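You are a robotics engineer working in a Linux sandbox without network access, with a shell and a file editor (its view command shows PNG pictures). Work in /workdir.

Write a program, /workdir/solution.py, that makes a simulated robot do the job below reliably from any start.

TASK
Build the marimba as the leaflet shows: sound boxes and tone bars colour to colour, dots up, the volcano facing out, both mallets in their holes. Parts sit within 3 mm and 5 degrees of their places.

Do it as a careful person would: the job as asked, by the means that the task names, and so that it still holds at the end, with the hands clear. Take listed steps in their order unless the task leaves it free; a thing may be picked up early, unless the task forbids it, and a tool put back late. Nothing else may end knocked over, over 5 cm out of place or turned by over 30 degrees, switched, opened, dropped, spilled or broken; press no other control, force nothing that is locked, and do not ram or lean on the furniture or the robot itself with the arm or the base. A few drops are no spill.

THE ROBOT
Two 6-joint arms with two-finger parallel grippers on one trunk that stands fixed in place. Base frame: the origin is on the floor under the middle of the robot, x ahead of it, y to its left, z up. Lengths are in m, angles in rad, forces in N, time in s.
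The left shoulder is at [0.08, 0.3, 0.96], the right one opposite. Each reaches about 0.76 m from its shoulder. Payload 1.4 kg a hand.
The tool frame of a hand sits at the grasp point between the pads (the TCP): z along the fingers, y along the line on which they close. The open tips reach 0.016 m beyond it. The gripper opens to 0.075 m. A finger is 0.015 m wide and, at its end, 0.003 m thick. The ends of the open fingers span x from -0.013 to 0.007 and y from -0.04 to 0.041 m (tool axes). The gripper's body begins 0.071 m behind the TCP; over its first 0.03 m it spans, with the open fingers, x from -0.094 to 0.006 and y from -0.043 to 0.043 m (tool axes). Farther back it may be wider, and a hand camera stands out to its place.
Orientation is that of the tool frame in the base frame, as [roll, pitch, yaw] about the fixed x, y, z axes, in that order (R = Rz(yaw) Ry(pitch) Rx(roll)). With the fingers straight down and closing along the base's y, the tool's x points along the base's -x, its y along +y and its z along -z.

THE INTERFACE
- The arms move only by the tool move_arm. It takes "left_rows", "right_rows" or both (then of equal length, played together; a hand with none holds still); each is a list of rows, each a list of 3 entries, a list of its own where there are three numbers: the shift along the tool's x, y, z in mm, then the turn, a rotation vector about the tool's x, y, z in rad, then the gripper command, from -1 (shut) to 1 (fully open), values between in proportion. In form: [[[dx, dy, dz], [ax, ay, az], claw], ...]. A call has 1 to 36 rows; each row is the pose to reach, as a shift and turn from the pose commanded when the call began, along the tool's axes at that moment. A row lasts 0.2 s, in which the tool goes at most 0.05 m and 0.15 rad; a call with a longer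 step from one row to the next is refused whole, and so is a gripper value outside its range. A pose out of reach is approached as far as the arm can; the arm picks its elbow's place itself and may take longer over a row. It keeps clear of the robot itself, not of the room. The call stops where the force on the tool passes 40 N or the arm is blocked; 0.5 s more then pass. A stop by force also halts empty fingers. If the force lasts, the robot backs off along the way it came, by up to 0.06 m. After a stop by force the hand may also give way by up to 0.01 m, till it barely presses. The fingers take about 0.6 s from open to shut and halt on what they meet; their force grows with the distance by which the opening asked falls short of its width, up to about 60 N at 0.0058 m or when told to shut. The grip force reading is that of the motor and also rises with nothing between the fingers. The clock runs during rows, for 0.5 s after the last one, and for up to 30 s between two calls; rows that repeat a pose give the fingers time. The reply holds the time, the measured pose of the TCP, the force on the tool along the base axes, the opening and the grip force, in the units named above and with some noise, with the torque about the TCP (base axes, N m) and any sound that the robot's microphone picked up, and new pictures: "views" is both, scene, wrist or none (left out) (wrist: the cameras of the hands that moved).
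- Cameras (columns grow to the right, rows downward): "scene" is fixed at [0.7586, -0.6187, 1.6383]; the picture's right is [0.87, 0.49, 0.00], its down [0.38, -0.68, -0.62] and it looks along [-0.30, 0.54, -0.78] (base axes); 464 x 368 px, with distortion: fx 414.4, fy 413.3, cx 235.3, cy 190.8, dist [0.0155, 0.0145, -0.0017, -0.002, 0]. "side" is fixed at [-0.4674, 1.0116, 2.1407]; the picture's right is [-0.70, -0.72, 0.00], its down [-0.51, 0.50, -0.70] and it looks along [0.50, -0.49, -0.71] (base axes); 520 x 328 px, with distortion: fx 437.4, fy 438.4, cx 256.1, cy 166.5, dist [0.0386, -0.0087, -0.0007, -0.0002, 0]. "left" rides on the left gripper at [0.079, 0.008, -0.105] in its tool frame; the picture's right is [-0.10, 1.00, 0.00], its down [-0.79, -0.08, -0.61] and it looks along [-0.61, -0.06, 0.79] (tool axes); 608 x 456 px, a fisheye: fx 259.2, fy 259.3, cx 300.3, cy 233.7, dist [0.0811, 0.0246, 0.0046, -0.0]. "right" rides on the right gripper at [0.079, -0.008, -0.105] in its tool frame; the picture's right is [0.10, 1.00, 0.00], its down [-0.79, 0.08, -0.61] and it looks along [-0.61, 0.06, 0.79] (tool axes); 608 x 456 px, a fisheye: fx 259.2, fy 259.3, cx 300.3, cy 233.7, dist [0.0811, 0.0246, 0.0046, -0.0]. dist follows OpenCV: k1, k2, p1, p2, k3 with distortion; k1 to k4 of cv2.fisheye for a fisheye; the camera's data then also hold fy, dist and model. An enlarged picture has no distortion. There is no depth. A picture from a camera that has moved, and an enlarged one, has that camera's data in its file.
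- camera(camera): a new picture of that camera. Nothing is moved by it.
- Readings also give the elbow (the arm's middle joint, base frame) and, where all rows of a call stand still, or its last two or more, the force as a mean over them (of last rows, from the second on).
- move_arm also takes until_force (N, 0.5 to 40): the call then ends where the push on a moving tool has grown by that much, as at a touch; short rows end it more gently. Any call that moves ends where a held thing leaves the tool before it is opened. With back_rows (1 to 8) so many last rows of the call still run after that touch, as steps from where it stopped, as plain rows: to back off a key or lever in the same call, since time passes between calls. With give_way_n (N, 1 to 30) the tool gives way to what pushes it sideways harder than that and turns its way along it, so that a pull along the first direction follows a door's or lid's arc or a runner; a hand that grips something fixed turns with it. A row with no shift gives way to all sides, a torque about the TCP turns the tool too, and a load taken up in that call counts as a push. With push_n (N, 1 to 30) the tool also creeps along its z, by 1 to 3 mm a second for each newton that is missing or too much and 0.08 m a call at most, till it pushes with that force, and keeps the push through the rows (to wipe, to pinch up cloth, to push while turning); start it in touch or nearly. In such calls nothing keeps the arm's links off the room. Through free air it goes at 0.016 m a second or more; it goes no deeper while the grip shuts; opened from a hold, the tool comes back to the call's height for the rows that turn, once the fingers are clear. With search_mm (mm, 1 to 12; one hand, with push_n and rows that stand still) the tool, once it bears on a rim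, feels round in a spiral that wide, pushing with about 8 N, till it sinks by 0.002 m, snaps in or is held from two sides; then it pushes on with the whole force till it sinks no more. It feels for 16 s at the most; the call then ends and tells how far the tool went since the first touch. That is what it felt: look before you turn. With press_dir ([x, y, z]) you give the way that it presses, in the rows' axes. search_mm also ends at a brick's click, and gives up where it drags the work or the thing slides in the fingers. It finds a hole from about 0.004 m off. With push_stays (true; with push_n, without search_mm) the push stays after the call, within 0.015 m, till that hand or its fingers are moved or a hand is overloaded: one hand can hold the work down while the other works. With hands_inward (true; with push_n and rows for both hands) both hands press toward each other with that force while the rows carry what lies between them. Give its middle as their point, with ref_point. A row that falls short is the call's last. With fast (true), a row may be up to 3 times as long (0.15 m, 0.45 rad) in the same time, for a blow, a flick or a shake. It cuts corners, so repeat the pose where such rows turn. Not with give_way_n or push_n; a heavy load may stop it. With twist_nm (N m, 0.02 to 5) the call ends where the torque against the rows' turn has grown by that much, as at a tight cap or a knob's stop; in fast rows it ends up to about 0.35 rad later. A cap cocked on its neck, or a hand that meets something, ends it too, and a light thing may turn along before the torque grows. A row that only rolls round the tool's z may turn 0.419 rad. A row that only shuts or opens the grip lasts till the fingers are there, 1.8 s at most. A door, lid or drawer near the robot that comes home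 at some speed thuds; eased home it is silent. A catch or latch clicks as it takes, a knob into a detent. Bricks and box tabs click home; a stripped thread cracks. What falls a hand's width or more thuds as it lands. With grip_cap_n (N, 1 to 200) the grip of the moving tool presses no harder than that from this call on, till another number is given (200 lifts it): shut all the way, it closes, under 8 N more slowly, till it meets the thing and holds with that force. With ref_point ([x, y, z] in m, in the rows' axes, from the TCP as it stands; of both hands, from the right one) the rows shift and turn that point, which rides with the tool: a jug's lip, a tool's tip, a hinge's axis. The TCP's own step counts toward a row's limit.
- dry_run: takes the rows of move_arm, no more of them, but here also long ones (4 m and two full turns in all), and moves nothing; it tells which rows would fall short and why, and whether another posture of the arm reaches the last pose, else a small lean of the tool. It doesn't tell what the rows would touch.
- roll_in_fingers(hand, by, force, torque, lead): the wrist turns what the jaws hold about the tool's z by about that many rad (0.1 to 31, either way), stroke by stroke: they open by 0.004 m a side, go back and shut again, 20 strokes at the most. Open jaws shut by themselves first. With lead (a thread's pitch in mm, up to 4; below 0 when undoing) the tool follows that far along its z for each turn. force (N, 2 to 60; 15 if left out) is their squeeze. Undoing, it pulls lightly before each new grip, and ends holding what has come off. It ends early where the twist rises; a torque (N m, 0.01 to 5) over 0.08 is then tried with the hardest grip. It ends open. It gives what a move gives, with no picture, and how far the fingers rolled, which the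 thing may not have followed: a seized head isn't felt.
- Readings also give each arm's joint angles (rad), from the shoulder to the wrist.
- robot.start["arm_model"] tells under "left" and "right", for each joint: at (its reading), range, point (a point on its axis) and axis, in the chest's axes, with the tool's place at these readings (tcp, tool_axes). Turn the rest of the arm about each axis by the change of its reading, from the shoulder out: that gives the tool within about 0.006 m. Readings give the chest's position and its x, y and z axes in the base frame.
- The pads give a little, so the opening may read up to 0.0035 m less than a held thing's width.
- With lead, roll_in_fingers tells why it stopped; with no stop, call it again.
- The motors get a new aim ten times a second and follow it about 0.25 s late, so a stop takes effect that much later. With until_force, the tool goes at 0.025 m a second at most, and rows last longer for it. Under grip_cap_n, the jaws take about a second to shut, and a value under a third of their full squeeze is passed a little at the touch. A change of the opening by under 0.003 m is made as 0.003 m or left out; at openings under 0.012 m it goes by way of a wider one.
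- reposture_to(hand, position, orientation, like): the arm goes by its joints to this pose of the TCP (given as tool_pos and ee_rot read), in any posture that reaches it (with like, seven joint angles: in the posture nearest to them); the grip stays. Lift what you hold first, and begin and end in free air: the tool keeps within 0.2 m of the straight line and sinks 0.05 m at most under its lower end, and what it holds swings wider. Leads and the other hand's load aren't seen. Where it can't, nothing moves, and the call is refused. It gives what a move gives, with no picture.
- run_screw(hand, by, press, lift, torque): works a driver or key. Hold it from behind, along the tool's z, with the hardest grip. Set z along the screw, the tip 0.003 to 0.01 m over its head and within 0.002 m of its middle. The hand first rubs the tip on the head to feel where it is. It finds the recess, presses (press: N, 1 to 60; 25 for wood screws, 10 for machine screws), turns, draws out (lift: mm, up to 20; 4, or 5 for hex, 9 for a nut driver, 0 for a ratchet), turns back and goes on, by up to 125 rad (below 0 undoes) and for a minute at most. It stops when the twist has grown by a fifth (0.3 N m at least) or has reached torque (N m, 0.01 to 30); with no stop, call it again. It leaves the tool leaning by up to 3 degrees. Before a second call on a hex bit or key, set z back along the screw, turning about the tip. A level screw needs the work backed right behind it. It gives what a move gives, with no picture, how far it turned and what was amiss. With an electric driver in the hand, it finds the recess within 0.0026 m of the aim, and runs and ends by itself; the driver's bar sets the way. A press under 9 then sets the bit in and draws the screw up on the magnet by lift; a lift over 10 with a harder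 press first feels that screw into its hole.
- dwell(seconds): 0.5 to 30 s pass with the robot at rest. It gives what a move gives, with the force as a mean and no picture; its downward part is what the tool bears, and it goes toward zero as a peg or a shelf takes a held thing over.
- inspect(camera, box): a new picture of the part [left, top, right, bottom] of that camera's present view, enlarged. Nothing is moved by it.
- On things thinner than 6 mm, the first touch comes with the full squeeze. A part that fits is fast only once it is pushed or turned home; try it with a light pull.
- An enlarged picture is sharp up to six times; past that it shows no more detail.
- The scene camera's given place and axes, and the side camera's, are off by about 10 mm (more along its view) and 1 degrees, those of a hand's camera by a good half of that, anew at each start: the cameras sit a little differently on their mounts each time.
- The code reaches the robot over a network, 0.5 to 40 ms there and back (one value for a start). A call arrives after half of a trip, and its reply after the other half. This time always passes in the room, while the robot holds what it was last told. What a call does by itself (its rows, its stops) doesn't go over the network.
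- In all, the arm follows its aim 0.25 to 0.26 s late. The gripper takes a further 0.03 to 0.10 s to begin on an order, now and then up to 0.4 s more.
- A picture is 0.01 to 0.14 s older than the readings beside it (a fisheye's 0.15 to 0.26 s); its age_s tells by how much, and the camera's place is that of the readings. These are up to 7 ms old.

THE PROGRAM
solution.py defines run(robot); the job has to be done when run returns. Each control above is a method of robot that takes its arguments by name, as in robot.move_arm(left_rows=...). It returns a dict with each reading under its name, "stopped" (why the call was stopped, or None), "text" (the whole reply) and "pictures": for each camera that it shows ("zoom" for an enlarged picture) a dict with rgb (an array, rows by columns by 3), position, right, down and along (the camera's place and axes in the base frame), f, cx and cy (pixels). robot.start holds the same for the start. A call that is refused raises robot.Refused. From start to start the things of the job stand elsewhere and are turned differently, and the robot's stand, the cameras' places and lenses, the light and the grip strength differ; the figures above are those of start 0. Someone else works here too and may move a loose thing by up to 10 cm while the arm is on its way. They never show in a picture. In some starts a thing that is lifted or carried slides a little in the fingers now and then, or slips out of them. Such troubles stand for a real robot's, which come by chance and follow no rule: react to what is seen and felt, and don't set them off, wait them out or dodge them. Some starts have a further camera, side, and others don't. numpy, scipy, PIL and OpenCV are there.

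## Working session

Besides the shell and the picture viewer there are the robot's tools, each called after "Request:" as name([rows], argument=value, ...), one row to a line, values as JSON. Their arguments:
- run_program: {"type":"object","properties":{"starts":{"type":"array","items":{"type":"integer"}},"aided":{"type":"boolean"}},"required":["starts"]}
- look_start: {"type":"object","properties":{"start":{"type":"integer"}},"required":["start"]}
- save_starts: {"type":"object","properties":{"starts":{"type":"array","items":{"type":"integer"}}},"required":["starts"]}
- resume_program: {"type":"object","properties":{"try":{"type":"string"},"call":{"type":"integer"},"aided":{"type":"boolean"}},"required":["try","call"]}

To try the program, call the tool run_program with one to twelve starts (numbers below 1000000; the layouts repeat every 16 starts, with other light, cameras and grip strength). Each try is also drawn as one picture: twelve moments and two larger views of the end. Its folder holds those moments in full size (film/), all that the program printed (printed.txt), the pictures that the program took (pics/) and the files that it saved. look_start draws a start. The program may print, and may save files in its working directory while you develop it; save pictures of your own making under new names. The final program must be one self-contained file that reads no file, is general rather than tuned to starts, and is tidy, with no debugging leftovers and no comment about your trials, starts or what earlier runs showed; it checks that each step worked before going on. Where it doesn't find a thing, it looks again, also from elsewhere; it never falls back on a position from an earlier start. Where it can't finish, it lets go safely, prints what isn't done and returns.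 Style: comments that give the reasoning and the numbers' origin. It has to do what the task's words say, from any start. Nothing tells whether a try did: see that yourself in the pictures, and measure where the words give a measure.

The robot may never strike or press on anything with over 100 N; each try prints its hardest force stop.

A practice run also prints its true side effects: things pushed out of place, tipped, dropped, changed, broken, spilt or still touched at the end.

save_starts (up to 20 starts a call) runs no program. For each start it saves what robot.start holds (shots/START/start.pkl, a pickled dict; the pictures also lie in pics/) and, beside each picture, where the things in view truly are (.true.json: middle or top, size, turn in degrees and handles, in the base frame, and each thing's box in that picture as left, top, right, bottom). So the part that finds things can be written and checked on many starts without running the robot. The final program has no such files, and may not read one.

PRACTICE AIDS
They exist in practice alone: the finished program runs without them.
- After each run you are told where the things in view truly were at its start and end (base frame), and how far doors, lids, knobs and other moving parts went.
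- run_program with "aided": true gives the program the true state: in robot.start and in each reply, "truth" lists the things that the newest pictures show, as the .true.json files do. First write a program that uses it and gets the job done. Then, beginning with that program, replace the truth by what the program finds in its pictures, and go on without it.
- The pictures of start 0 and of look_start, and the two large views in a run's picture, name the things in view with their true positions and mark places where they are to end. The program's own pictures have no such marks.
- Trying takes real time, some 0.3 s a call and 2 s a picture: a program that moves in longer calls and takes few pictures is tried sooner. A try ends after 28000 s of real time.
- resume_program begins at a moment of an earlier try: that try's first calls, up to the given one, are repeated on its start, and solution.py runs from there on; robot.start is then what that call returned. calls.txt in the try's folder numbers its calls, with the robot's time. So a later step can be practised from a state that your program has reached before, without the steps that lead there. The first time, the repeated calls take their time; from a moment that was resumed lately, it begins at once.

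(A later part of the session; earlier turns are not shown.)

View /workdir/v/a1.png

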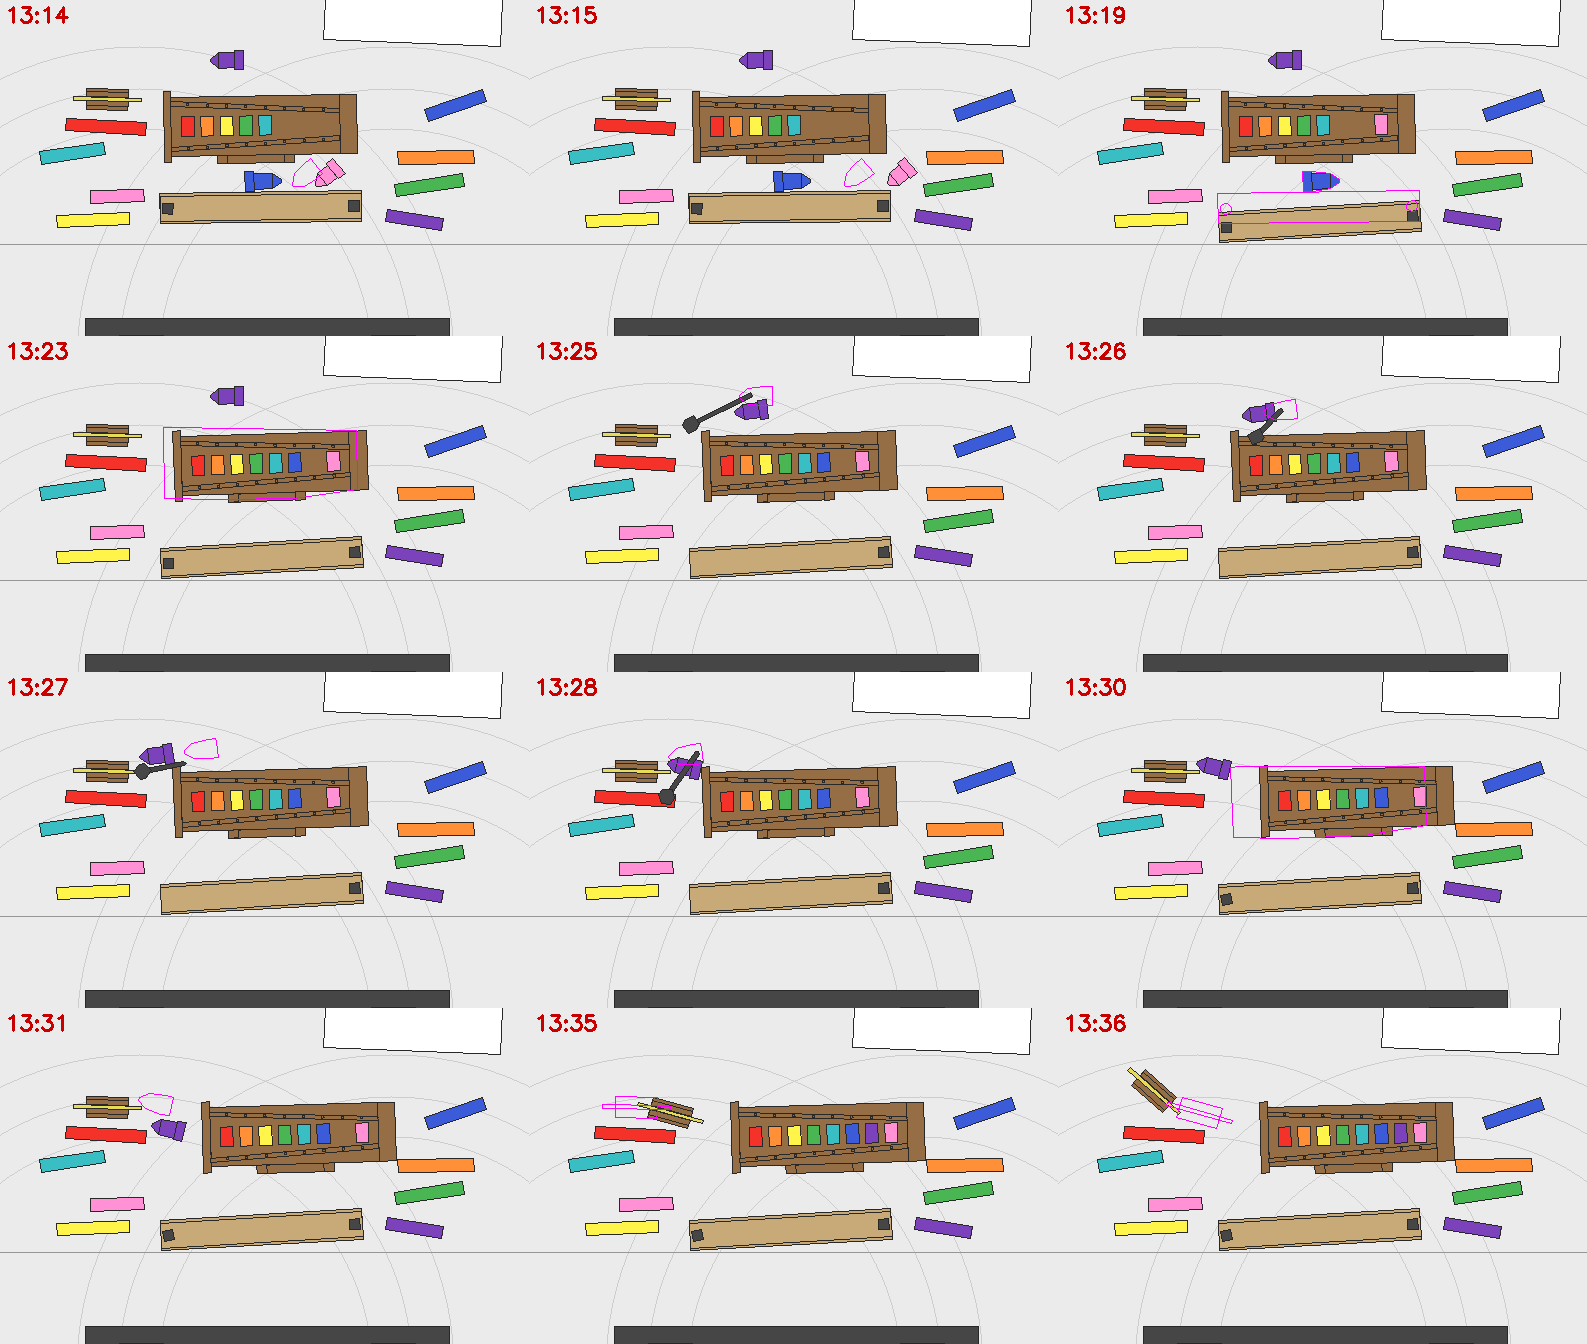

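View /workdir/v/a2.png

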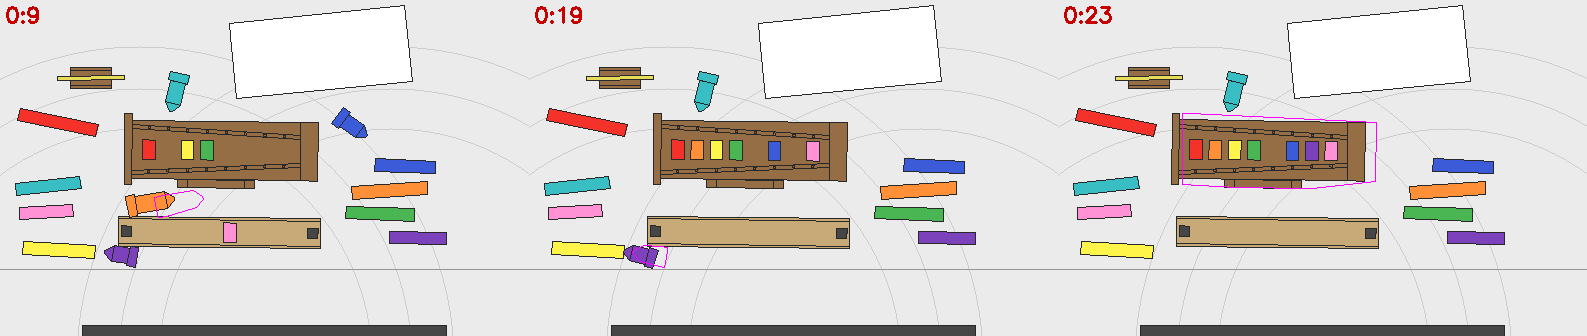

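```bash
pkill -f kinsim; cd /workdir; ls; wc -l src/*.py dev/dbg.py dev/kinsim.py; tail -30 /tmp/k1.txt; tail -30 /tmp/k2.txt
```

```text
data
dev
pics
runs
shots
solution.py
src
src_ctx5
src_ctx6
src_ctx7
start0
v
   114 src/a_geom.py
   205 src/b_shape.py
   148 src/c_models.py
   306 src/d_fit.py
   318 src/e_arm.py
   180 src/f_find.py
   527 src/g_world.py
   321 src/h_plan.py
   267 src/i_hands.py
   296 src/j_nudge.py
   317 src/k_task.py
    87 dev/dbg.py
    66 dev/kinsim.py
  3152 total
L9 seated 19 206s sim 845s ...| greenB R4.4 H p0.5 | purpleB L5.3 H H p1.0 | pinkB L6.5 H H p0.8 [11.7] | drag tealB L(1,128) [6.9] | drag tealB L(0,68) [3.2] | drag tealB L(0,86) .[inf] [inf,inf,inf,17.8] | push frame R(-82,25) | blueB R5.2 H p0.4 ........| pinkb L4.4 H p0.3 ..
L13 seated 19 409s sim 1014s .....[12.2] [inf] [9.0] | drag pinkB R(1,-68) [12.2] [inf] [5.9] | drag pinkB R(2,-128) | pinkB R4.8 H p1.6 [12.2] [inf] [9.7,11.1,9.3,5.6,14.1] | push rack R(-38,-1) .[inf] [inf,inf,inf,39.9] | push frame L(-9,-25) [inf] [inf,35.8,inf,39.3] | RAKE firstM L0.7 [32.1] | push* purpleB L(-36,13) [31.5] | push* purpleB L(-6,52) [31.5] | push* purpleB L(-13,105) [32.5] | push* purpleB L(-38,-5) [inf] | BACK [inf] [inf,inf,inf,28.7] | push frame L(2,-68) [6.9] | drag purpleB L(-77,-38) | purpleB L4.7 H p0.5 [11.1] | push stand L(-2,-86) [9.0] | push stand L(35,123) .[10.0] | push stand L(-33,-18) [4.9] | push stand L(-33,19) ...[4.4] | push redb L(-50,-15) ....[3.5] | push blueb R(-100,-80) ...
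```

```bash
cd /workdir; cp -r src src_ctx8; cat src/k_task.py; cat dev/dbg.py
```

```text
# ======================================================================================
# The job
# ======================================================================================

# The leaflet's steps after the frame. Within a step the order is free.
STEPS = [BOX_NAMES[:4], BOX_NAMES[4:], ["panel"], BAR_NAMES[:4], BAR_NAMES[4:], MALLET_NAMES]
HANDOVER_PRICE, FAIR_TAKING, FAIR_PRICE, EASY_NUDGE, MOST_SETBACKS = 1.5, 4.5, 9, 12, 40

# How a part gets to its seat: the stop at which it is taken (None if it is in hand), and the handovers on the way.
Plan = collections.namedtuple("Plan", "cost start meetings")


def usable_grasps(world, thing):
    grasps = grasps_of(thing.shape)
    return Grasps(grasps.T, grasps.width, grasps.cost + world.shunning(thing, grasps.T))


def takings(world, arm, thing):
    return stops_to_take(world, arm, thing, usable_grasps(world, thing).leaning(LEANS), HOME)


def joined(stops):
    return Grasps(*(np.concatenate([getattr(stop.grasp, column) for stop in stops]) for column in ("T", "width", "cost", "number")))


def plan_for(world, thing):
    """The cheapest way to the seat: in one grasp, or from hand to hand once or twice. None if there is none."""
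    holder, berth, grasps = world.holder(thing), seat_of(world, thing.name), usable_grasps(world, thing)
    takes = {} if holder else {arm: takings(world, arm, thing) for arm in world.arms.values()}
    if not holder and not any(takes.values()):
        return None
    puts = {arm: stops_to_put(world, arm, thing, berth, grasps, HOME) for arm in world.arms.values()}
    plans = [Plan(np.inf, None, [])]
    if holder:
        held = present_grasp(holder)
        stop = stops_to_put(world, holder, thing, berth, held, HOME).best()
        plans += [Plan(stop.cost + world.shunning(thing, held.T)[0], None, [])] if stop else []
    for arm, take_at in takes.items():
        both, i, j = np.intersect1d(take_at.grasps.number, puts[arm].grasps.number, return_indices=True)
        for k in assorted(grasps.T[both], take_at.cost[i] + puts[arm].cost[j] - grasps.cost[both], 20):
            if take_at[i[k]] and puts[arm][j[k]]:
                plans.append(Plan(take_at[i[k]].cost + puts[arm][j[k]].cost - grasps.cost[both[k]], take_at[i[k]], []))
    best = min(plans, key=lambda plan: plan.cost)
    if best.cost < HANDOVER_PRICE + 1:
        return best
    firsts = ([(holder, None, held, 0)] if holder else
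              [(arm, stop, stop.grasp, stop.cost) for arm, stops in takes.items() for stop in stops.some(12)])
    lasts = {arm: stops.some(24) for arm, stops in puts.items()}
    middles, chains = grasps[assorted(grasps.T, grasps.cost, 90)], []
    onward = {arm: np.array([crowding(stop.grasp, middles) + stop.cost for stop in stops]) for arm, stops in lasts.items()}
    for arm, start, grasp, cost in firsts:
        stops = lasts[world.other(arm)]
        for stop, price in zip(stops, crowding(grasp, joined(stops)) if stops else ()):
            chains.append((cost + HANDOVER_PRICE + price + stop.cost, arm, start, [grasp, stop.grasp]))
        if lasts[arm]:
            prices = cost + 2 * HANDOVER_PRICE + crowding(grasp, middles) + middles.cost + onward[arm]
            chains += [(prices[last, k], arm, start, [grasp, middles[[k]], lasts[arm][last].grasp])
                       for last, k in zip(*np.nonzero(prices <= np.sort(prices, None)[:60].max()))]
    known = {}
    for cost, arm, start, chain_ in sorted(chains, key=lambda entry: entry[0]):
        if cost + 0.6 >= best.cost or len(known) > (25 if np.isfinite(best.cost) else 150):
            break
        meetings = []
        for giver, given, taken in zip((arm, world.other(arm)), chain_, chain_[1:]):
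            key = giver.name, given.number[0], taken.number[0], given is not chain_[0]
            if all(meetings) and key not in known:
                known[key] = meeting(world, giver, thing, given, taken)
            meetings.append(known.get(key))
        if all(meetings) and cost + sum(each.cost for each in meetings) < best.cost:
            best = Plan(cost + sum(each.cost for each in meetings), start, meetings)
    return best if np.isfinite(best.cost) else None


def best_taking(world, thing):
    stops = [takings(world, arm, thing).best() for arm in world.arms.values()]
    return min(filter(None, stops), key=lambda stop: stop.cost, default=None)


def taking_price(world, thing):
    stop = best_taking(world, thing)
    return stop.cost if stop else np.inf


def seating_price(world, thing):
    berth = seat_of(world, thing.name)
    stops = [stops_to_put(world, arm, thing, berth, grasps_of(thing.shape), HOME).best() for arm in world.arms.values()]
    return min((stop.cost for stop in stops if stop), default=np.inf)


def do_best(options, dearest=np.inf):
    """Carry out the cheapest of some (price, action) if it is cheap enough; gives whether it was."""
    price, action = min(options, key=lambda option: option[0])
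    TRACE('options', [round(option[0], 1) for option in options])
    if price < dearest:
        action()
    return price < dearest


class Job:
    def __init__(self, robot):
        self.world, self.first_poses = World(robot), {}

    def due(self):
        """The parts that are still to be fitted in the earliest step that has any."""
        return next(filter(None, ([name for name in step if name not in self.world.seated] for step in STEPS)), [])

    def strayed(self, thing, poses):
        """How far furniture is from where it was first seen, as a share of the 5 cm or 30 degrees allowed."""
        first = self.first_poses.setdefault(thing.name, thing.T)
        turn = (poses @ inv(first))[..., :2, 0]
        return np.maximum(norm(spot(poses, thing.shape.middle) - spot(first, thing.shape.middle)) / 0.05,
                          np.abs(np.arctan2(turn[..., 1], turn[..., 0])) / (30 * DEG))

    def nudging(self, thing, aim, rounds, loads=None):
        """The price of nudging a thing, and a function that makes the first stroke."""
        price, plan = Nudges(self.world, thing, loads or dict.fromkeys(self.world.arms.values())).first(aim, rounds)
        return price, lambda: nudge(self.world, thing, plan)

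    def set_aside(self, thing):
        stop = best_taking(self.world, thing)
        if stop:
            TRACE('do', 'aside', thing, stop)
            take(self.world, thing, stop)
            lay_down(self.world, stop.arm)
        return bool(stop)

    # ---- ways to help a part that can't be fitted as matters stand

    def freeing(self, thing, lead=None):
        """What to nudge so that a part becomes clearly easier to take, and the aim of that.
        It is the part itself, or the stand that it is in, unless something in the way is named."""
        world, limit = self.world, taking_price(self.world, thing) - 1.5
        if lead:
            prices, lure = hindrance_prices(world, lead, thing), out_of_line(lead, thing) if lead.shape is FRAME else no_lure
        else:
            lead = world["stand"] if "stand" in world.things and thing in world.group(world["stand"]) else thing
            prices, lure = grasp_prices(world, lead, thing.shape, thing.T[None], TAKING_SLACKS), ways_to_the_open(world, lead)

        def rough(poses):
            found = prices(poses)
            return np.where(found < limit, found, np.inf)

        def exact():
            price = taking_price(world, thing)
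            return price if price < limit else np.inf

        def toll(poses):
            """Furniture that is moved far has to be moved back."""
            return 0 if lead is thing else np.clip(2 * self.strayed(lead, poses) - 1.4, 0, None) ** 0.5 * 2

        return lead, Aim(lambda poses: rough(poses) + toll(poses), lambda: exact() + toll(lead.T), lure)

    def bring_seat_near(self, thing):
        world, frame, place = self.world, self.world["frame"], SEATS[thing.name][:3, 3]
        limit = seating_price(world, thing) - 1.5
        if limit < 2:
            return False
        prices = grasp_prices(world, frame, thing.shape, frame.T @ seat_of(world, thing.name).poses[[0, 1, -2, -1]], LEAVING_SLACKS)
        return do_best([self.nudging(frame, Aim(prices, lambda: seating_price(world, thing),
                                                lambda poses: shoulder_distance(spot(poses, place))), 3)])

    def clear_round(self, thing):
        """Take away a part that lies on it or hinders the grasp."""
        world = self.world
        near = [other for other in world.scene if other.name in PARTS and other is not thing and other.name not in world.seated
                and other.shape is not MALLET and distance(other, thing, 0.07) < 0.07]
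        now, *freed = [grasp_prices(world, thing, thing.shape, thing.T[None], TAKING_SLACKS, without)(thing.T[None])[0]
                       for without in [[]] + [[other] for other in near]]
        on_top = [other.centre[2] > thing.centre[2] + 5 * MM and distance(other, thing, 4 * MM) < 4 * MM and lain_down(other) is None
                  for other in near]
        return any((freed[k] < min(now - 1, 3) or on_top[k]) and self.set_aside(near[k]) for k in np.argsort(freed))

    def pushing_away(self, name, thing, surcharge):
        """The option of sliding the rack or the frame away from a part."""
        lead = self.world.things.get(name)
        if not lead or thing in self.world.group(lead) or distance(thing, lead, 0.2) > (0.19 if name == "frame" else 0.06):
            return []
        price, action = self.nudging(*self.freeing(thing, lead), 3)
        return [(price + surcharge, action)]

    def raking(self, lead, aim):
        """The options of fetching a mallet as a rake. It is held by its head and bent toward the camera by
        about 40 degrees: so its stick can go steeply down behind the frame while the hand lies far over."""
        world, options = self.world, []
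        mallets = [world[name] for name in MALLET_NAMES if name in world.things and name not in [*self.due(), *world.seated]]
        for arm, mallet in itertools.product(world.arms.values(), mallets):
            grasps = usable_grasps(world, mallet)
            x, _, z = inv(grasps.T)[:, :3, 3].T
            stop = stops_to_take(world, arm, mallet, grasps[np.hypot(x - 0.12, z - 0.15) < 0.025], HOME).best()
            if stop and shoulder_distance(mallet.centre) > norm(mallet.centre[:2] - (0.06, -0.3 * arm.side)) - MM:
                price = self.nudging(lead, aim, 5, {arm: (MALLET, inv(stop.grasp.T[0]))})[0]
                options.append((price + stop.cost + 3, functools.partial(take, world, mallet, stop)))
        return options

    def make_way(self, things):
        """Do one thing toward one of some parts, if anything can be done. Plain remedies are taken at once;
        awkward ones are weighed against each other, and each that has been tried in vain gets dearer."""
        if any(self.bring_seat_near(thing) or self.clear_round(thing) for thing in things):
            return True
        aims = {}
        for thing in things:
            aims[thing] = self.freeing(thing)
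            if do_best([self.nudging(*aims[thing], 4)], EASY_NUDGE):
                return True
        return any(do_best([self.nudging(*aims[thing], 12)] + self.raking(*aims[thing])
                           + self.pushing_away("rack", thing, 1.5) + self.pushing_away("frame", thing, 8)) for thing in things)

    # ---- the course of the work

    def go_on_with(self, arm, due):
        """The next move for a hand that holds something: a part that is due, a rake, or one that was in the way."""
        world, thing = self.world, arm.held
        plan = thing.name in due and plan_for(world, thing)
        if thing.shape is MALLET and thing.name not in due:
            if any(taking_price(world, world[name]) > FAIR_TAKING
                   and do_best([self.nudging(*self.freeing(world[name]), 5, {arm: arm.load})]) for name in due):
                return
            berth = "rack" in world.things and hole_in_rack(world, thing)
            if berth and stops_to_put(world, arm, thing, berth, present_grasp(arm), HOME).best():
                TRACE('do', 'back', thing, None)
                return put(world, arm, berth)
        TRACE('do', 'held', arm.held, plan)
        if not plan:
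            lay_down(world, arm)
        elif plan.meetings:
            hand_over(world, plan.meetings[0])
        else:
            put(world, arm, seat_of(world, thing.name))

    def put_back(self, name):
        """Nudge the rack or the stand back if it has strayed."""
        thing = self.world.things.get(name)
        if not thing or self.strayed(thing, thing.T) < 0.8:
            return False
        aim = Aim(lambda poses: np.where(self.strayed(thing, poses) < 0.6, 2 * self.strayed(thing, poses), np.inf), lambda: 0.0,
                  lambda poses: 0.1 * self.strayed(thing, poses))
        return do_best([self.nudging(thing, aim, 6)])

    def step(self):
        """One move toward the goal, chosen afresh from how things stand. Gives False when nothing is left to do."""
        world, due = self.world, self.due()
        for arm in world.arms.values():
            if arm.held:
                self.go_on_with(arm, due)
                return True
        if any(world.seated >= set(served) and self.put_back(name) for name, served in (("rack", BOX_NAMES), ("stand", ["panel"]))):
            return True
        plans = {}
        for name in due:
            plans[name] = plan_for(world, world[name])
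            if plans[name] and (plans[name].cost < FAIR_PRICE or plans[name].start.cost < FAIR_TAKING):
                break
        else:
            if self.make_way([world[name] for name in due]):
                return True
        if not any(plans.values()):
            if due and not any(self.set_aside(world[name]) for name in due):
                raise Setback(f"the {due[0]} can't be reached")
            return bool(due)
        name = min(filter(plans.get, plans), key=lambda name: plans[name].cost)
        TRACE('do', 'take', world[name], plans[name])
        take(world, world[name], plans[name].start)
        return True

    def recover(self):
        """After a setback: remember what failed, and settle what the hands still hold."""
        world = self.world
        world.failures += [world.attempt] if world.attempt else []
        world.attempt = None
        for arm in world.arms.values():
            if arm.held:
                arm.grip(0)
                if arm.width < EMPTY_JAWS:
                    world.lose(arm)
                elif arm.held.name in world.suspects and not world.find_in_hand(arm):
                    world.back_out(arm)
                    lay_down(world, arm)
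            world.back_out(arm)

    def work(self):
        """Step after step, each from what is known by then. Looking round waits until the hands are
        empty, unless the frame is in doubt. It is done when a last look finds every part in its seat."""
        world, setbacks, upset = self.world, 0, False
        while setbacks < MOST_SETBACKS:
            try:
                TRACE('step', self)
                if upset:
                    self.recover()
                upset, world.attempt = False, None
                busy = any(arm.held for arm in world.arms.values())
                if "frame" not in world.things:
                    world.take_stock(world.survey())
                elif "frame" in world.suspects or not busy and (world.suspects or PARTS.keys() - world.things.keys()):
                    world.review()
                elif not self.step() and world.all_home():
                    return
            except Setback as setback:
                print(f"Setback: {setback}.")
                TRACE('setback', setback)
                setbacks, upset = setbacks + 1, True

    def wind_up(self):
        """Empty the hands, take them clear and tell what is left."""
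        for arm in self.world.arms.values():
            for action in (lambda: arm.held and lay_down(self.world, arm), lambda: self.world.park(arm)):
                try:
                    action()
                except Setback as setback:
                    print(f"Setback: {setback}.")
        left = [name for name in SEATS if name not in self.world.seated]
        print("Not fitted: " + ", ".join(left) + "." if left else "The marimba is built.")


def run(robot):
    job = Job(robot)
    job.work()
    job.wind_up()
import pickle,time,os,sys,traceback,resource
np.set_printoptions(precision=1,suppress=True,linewidth=200)
class Spy:
    def __init__(s,robot,n=0): s.r=robot;s.start=robot.start;s.Refused=robot.Refused;s.n=n;s.t=0;s.t0=time.time();s.inside=0
    def __getattr__(s,n):
        if n.startswith('__'): raise AttributeError(n)
        def call(**kw):
            t=time.time()
            try: r=getattr(s.r,n)(**kw)
            finally: s.n+=1;s.inside+=time.time()-t
            s.t=r.get('t',s.t)
            snd=[l for l in r.get('text','').splitlines() if 'sound' in l.lower() or 'heard' in l.lower()]
            if snd and 'none' not in snd[0].lower(): say('SOUND',snd[0][:100])
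            return r
        return call
SPY=None;MOVES=[];STATE={};BRIEF=[]
def say(*a):
    with open('log.txt','a') as f: f.write(f'[{SPY.n} t{SPY.t:.0f} r{time.time()-SPY.t0:.0f}] '+' '.join(map(str,a))+'\n')
def _overlay(view,sought,scene):
    im=view.raw[:,:,::-1].copy();e=Edges(view,sought,scene,spacing=4,most=900)
    if len(e):
        for u,s,p in zip(e.pixels,e.agreement(),e.plain): im[int(round(u[1])),int(round(u[0]))]=(0,255,0) if s>.5 else (255,128,0) if p else (255,0,255)
    return im
def short(n): return n.replace(' box','B').replace(' bar','b').replace(' mallet','M')
def TRACE(kind,*A):
    if kind=='look':
        arm,views,sought,scores,eye,own,wanted=A;w=STATE['job'].world
        say('look',arm.name[0],len(views),'eye',(eye.basis@eye.moved)*1000,'; '.join(f'{short(t.name)} {s:.2f}/{c:.0f}'+(f' {norm((own[t].basis@own[t].moved)[:3])*1000:.1f}' if t in own else '') for t,(s,c) in scores.items() if s<.5 and c>25 or t in wanted or t.name=='frame'),'SUS '+str(w.suspects) if w.suspects else '')
        os.makedirs('looks',exist_ok=True);pickle.dump(({n:t.T for n,t in w.things.items()},[(v.camera,v.T,v.f,v.centre,[l.T for l in v.riders],[l.T for l in v.others],v.raw[::40,::40].sum()) for v in views],w.gains),open(f'looks/{SPY.n:04d}.pkl','wb'))
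    elif kind=='step': checkpoint(A[0])
    elif kind=='do':
        what,t,p=A;n=short(t.name)
        if what=='take': s=f'| {n} {p.start.arm.name[0].upper()}{p.cost:.1f}'+'h'*len(p.meetings)
        elif what=='held': s='lay' if not p else 'H' if p.meetings else f'p{p.cost:.1f}'
        elif what=='aside': s=f'| ASIDE {n}'
        else: s=f'| {"drag" if p.press else "push"}{"*" if p.arm.held else ""} {n} {p.arm.name[0].upper()}({p.move[0]*1000:.0f},{p.move[1]*1000:.0f})'
        BRIEF.append(s);say('DO',s)
    elif kind=='setback': BRIEF.append(f'!{SPY.n}');say('SETBACK',A[0])
    elif kind=='reached':
        arm,thing,stop,miss=A;say('reached',thing.name,f'miss {miss*1000:.1f} room {stop.room*1000:.1f} open {stop.opening*1000:.0f}','off(tool)',(inv(tool_of(stop))@arm.tool)[:3,3]*1000,'q',np.round(arm.q,2).tolist())
    elif kind=='closed': say('closed',f'{A[0].width*1000:.1f}/{A[2]*1000:.1f}')
    elif kind=='lined': say('lined',f'miss {A[2]*1000:.1f} moved {A[3]*1000:.1f}')
    elif kind=='stroke': say('stroke short',A[2]*1000)
    elif kind=='lowered': say('lowered',A[2].mean(0)*1000,f'zmax {A[2][:,2].max()*1000:.1f}')
    elif kind=='put': say('put',A[0].name,(A[0].centre-spot(A[1],A[0].shape.middle))*1000,f'{np.degrees(np.arccos(min(A[0].T[2,2],1))):.1f}deg')
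    elif kind=='nudged': say('nudged',A[0].name,'went',(A[0].centre-spot(A[1],A[0].shape.middle))*1000,f'{heading(A[0].T@inv(A[1]))/DEG:.0f}deg planned',(spot(A[2],A[0].shape.middle)-spot(A[1],A[0].shape.middle))*1000,f'{heading(A[2]@inv(A[1]))/DEG:.0f}deg')
    elif kind=='doubt': say('doubt',A[0],f'{A[1]:.2f}/{A[2]:.0f} colour {A[3]:.2f}')
    elif kind=='part':
        if 'stocked' in STATE or A[0]>2: say('part',A[0],A[1],f'{A[2]:.2f} {A[3]:.2f}',A[4].centre*1000 if A[4].T is not None else '')
    elif kind=='fingers': pass
    else: say(kind,*A)
_send=Arm.send
def send(s,aims,opening=None,**o):
    m0,a0=s.motors.copy(),s.aim.copy()
    try: return _send(s,aims,opening,**o)
    finally: MOVES.append((SPY.n,s.side,m0,a0,np.array(aims),s.motors.copy(),bool(s.held),sys._getframe(1).f_code.co_name))
Arm.send=send
def shape_names(): return dict(frame=FRAME,rack=RACK,table=TABLE,leaflet=LEAFLET,stand=STAND,trunk=TRUNK,**{n:p[0] for n,p in PARTS.items()})
def checkpoint(job):
    w=job.world;os.makedirs('ck',exist_ok=True)
    if not os.path.exists('ck/start.pk'): pickle.dump(SPY.start,open('ck/start.pk','wb'))
    if 'frame' in w.things: STATE['stocked']=1
    d=dict(n=SPY.n,things={n:(t.T,t.doubt) for n,t in w.things.items()},arms={n:{k:(v.name if k=='held' and v else v) for k,v in a.__dict__.items() if k!='robot'} for n,a in w.arms.items()},
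           rest={k:v for k,v in w.__dict__.items() if k not in('robot','arms','things','attempt','failures')},failures=[(t.name,T) for t,T in w.failures+[w.attempt]*bool(w.attempt and sys._getframe(2).f_locals.get('upset'))],job={k:v for k,v in job.__dict__.items() if k!='world'})
    pickle.dump(d,open(f'ck/{SPY.n:04d}.pkl','wb'));pickle.dump(MOVES,open('moves.pkl','wb'))
def load_job(path,robot):
    d=pickle.load(open(path,'rb'));robot.n=d['n']
    robot.start=pickle.load(open(os.path.dirname(path)+'/start.pk','rb'))
    job=Job(robot);w=job.world;SH=shape_names();w.things={}
    for n,(T,doubt) in d['things'].items(): w.things[n]=Thing(n,SH[n],T);w.things[n].doubt=doubt
    w.__dict__.update(d['rest']);job.__dict__.update(d['job']);w.failures=[(w.things.get(n) or Thing(n,None,None),T) for n,T in d['failures']]
    for n,a in w.arms.items():
        a.__dict__.update(d['arms'][n]);a.held=w.things[a.held] if a.held else None
    return job
def run(robot):
    global SPY
    SPY=Spy(robot)
    if robot.start['t']>5:
        job=load_job(open('/workdir/resume.txt').read().strip(),SPY);STATE['stocked']=1
    else: job=Job(SPY)
    STATE['job']=job
    try:
        if 'experiment' in globals(): experiment(job)
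        else: job.work();job.wind_up()
    except Exception: say(traceback.format_exc());print(traceback.format_exc()[-900:])
    checkpoint(job);say('END',' '.join(BRIEF))
    print(f'{SPY.n} calls, real {time.time()-SPY.t0:.0f}s, in robot {SPY.inside:.0f}s, cpu {time.process_time():.0f}s, {resource.getrusage(0).ru_maxrss//1024}MB')
```

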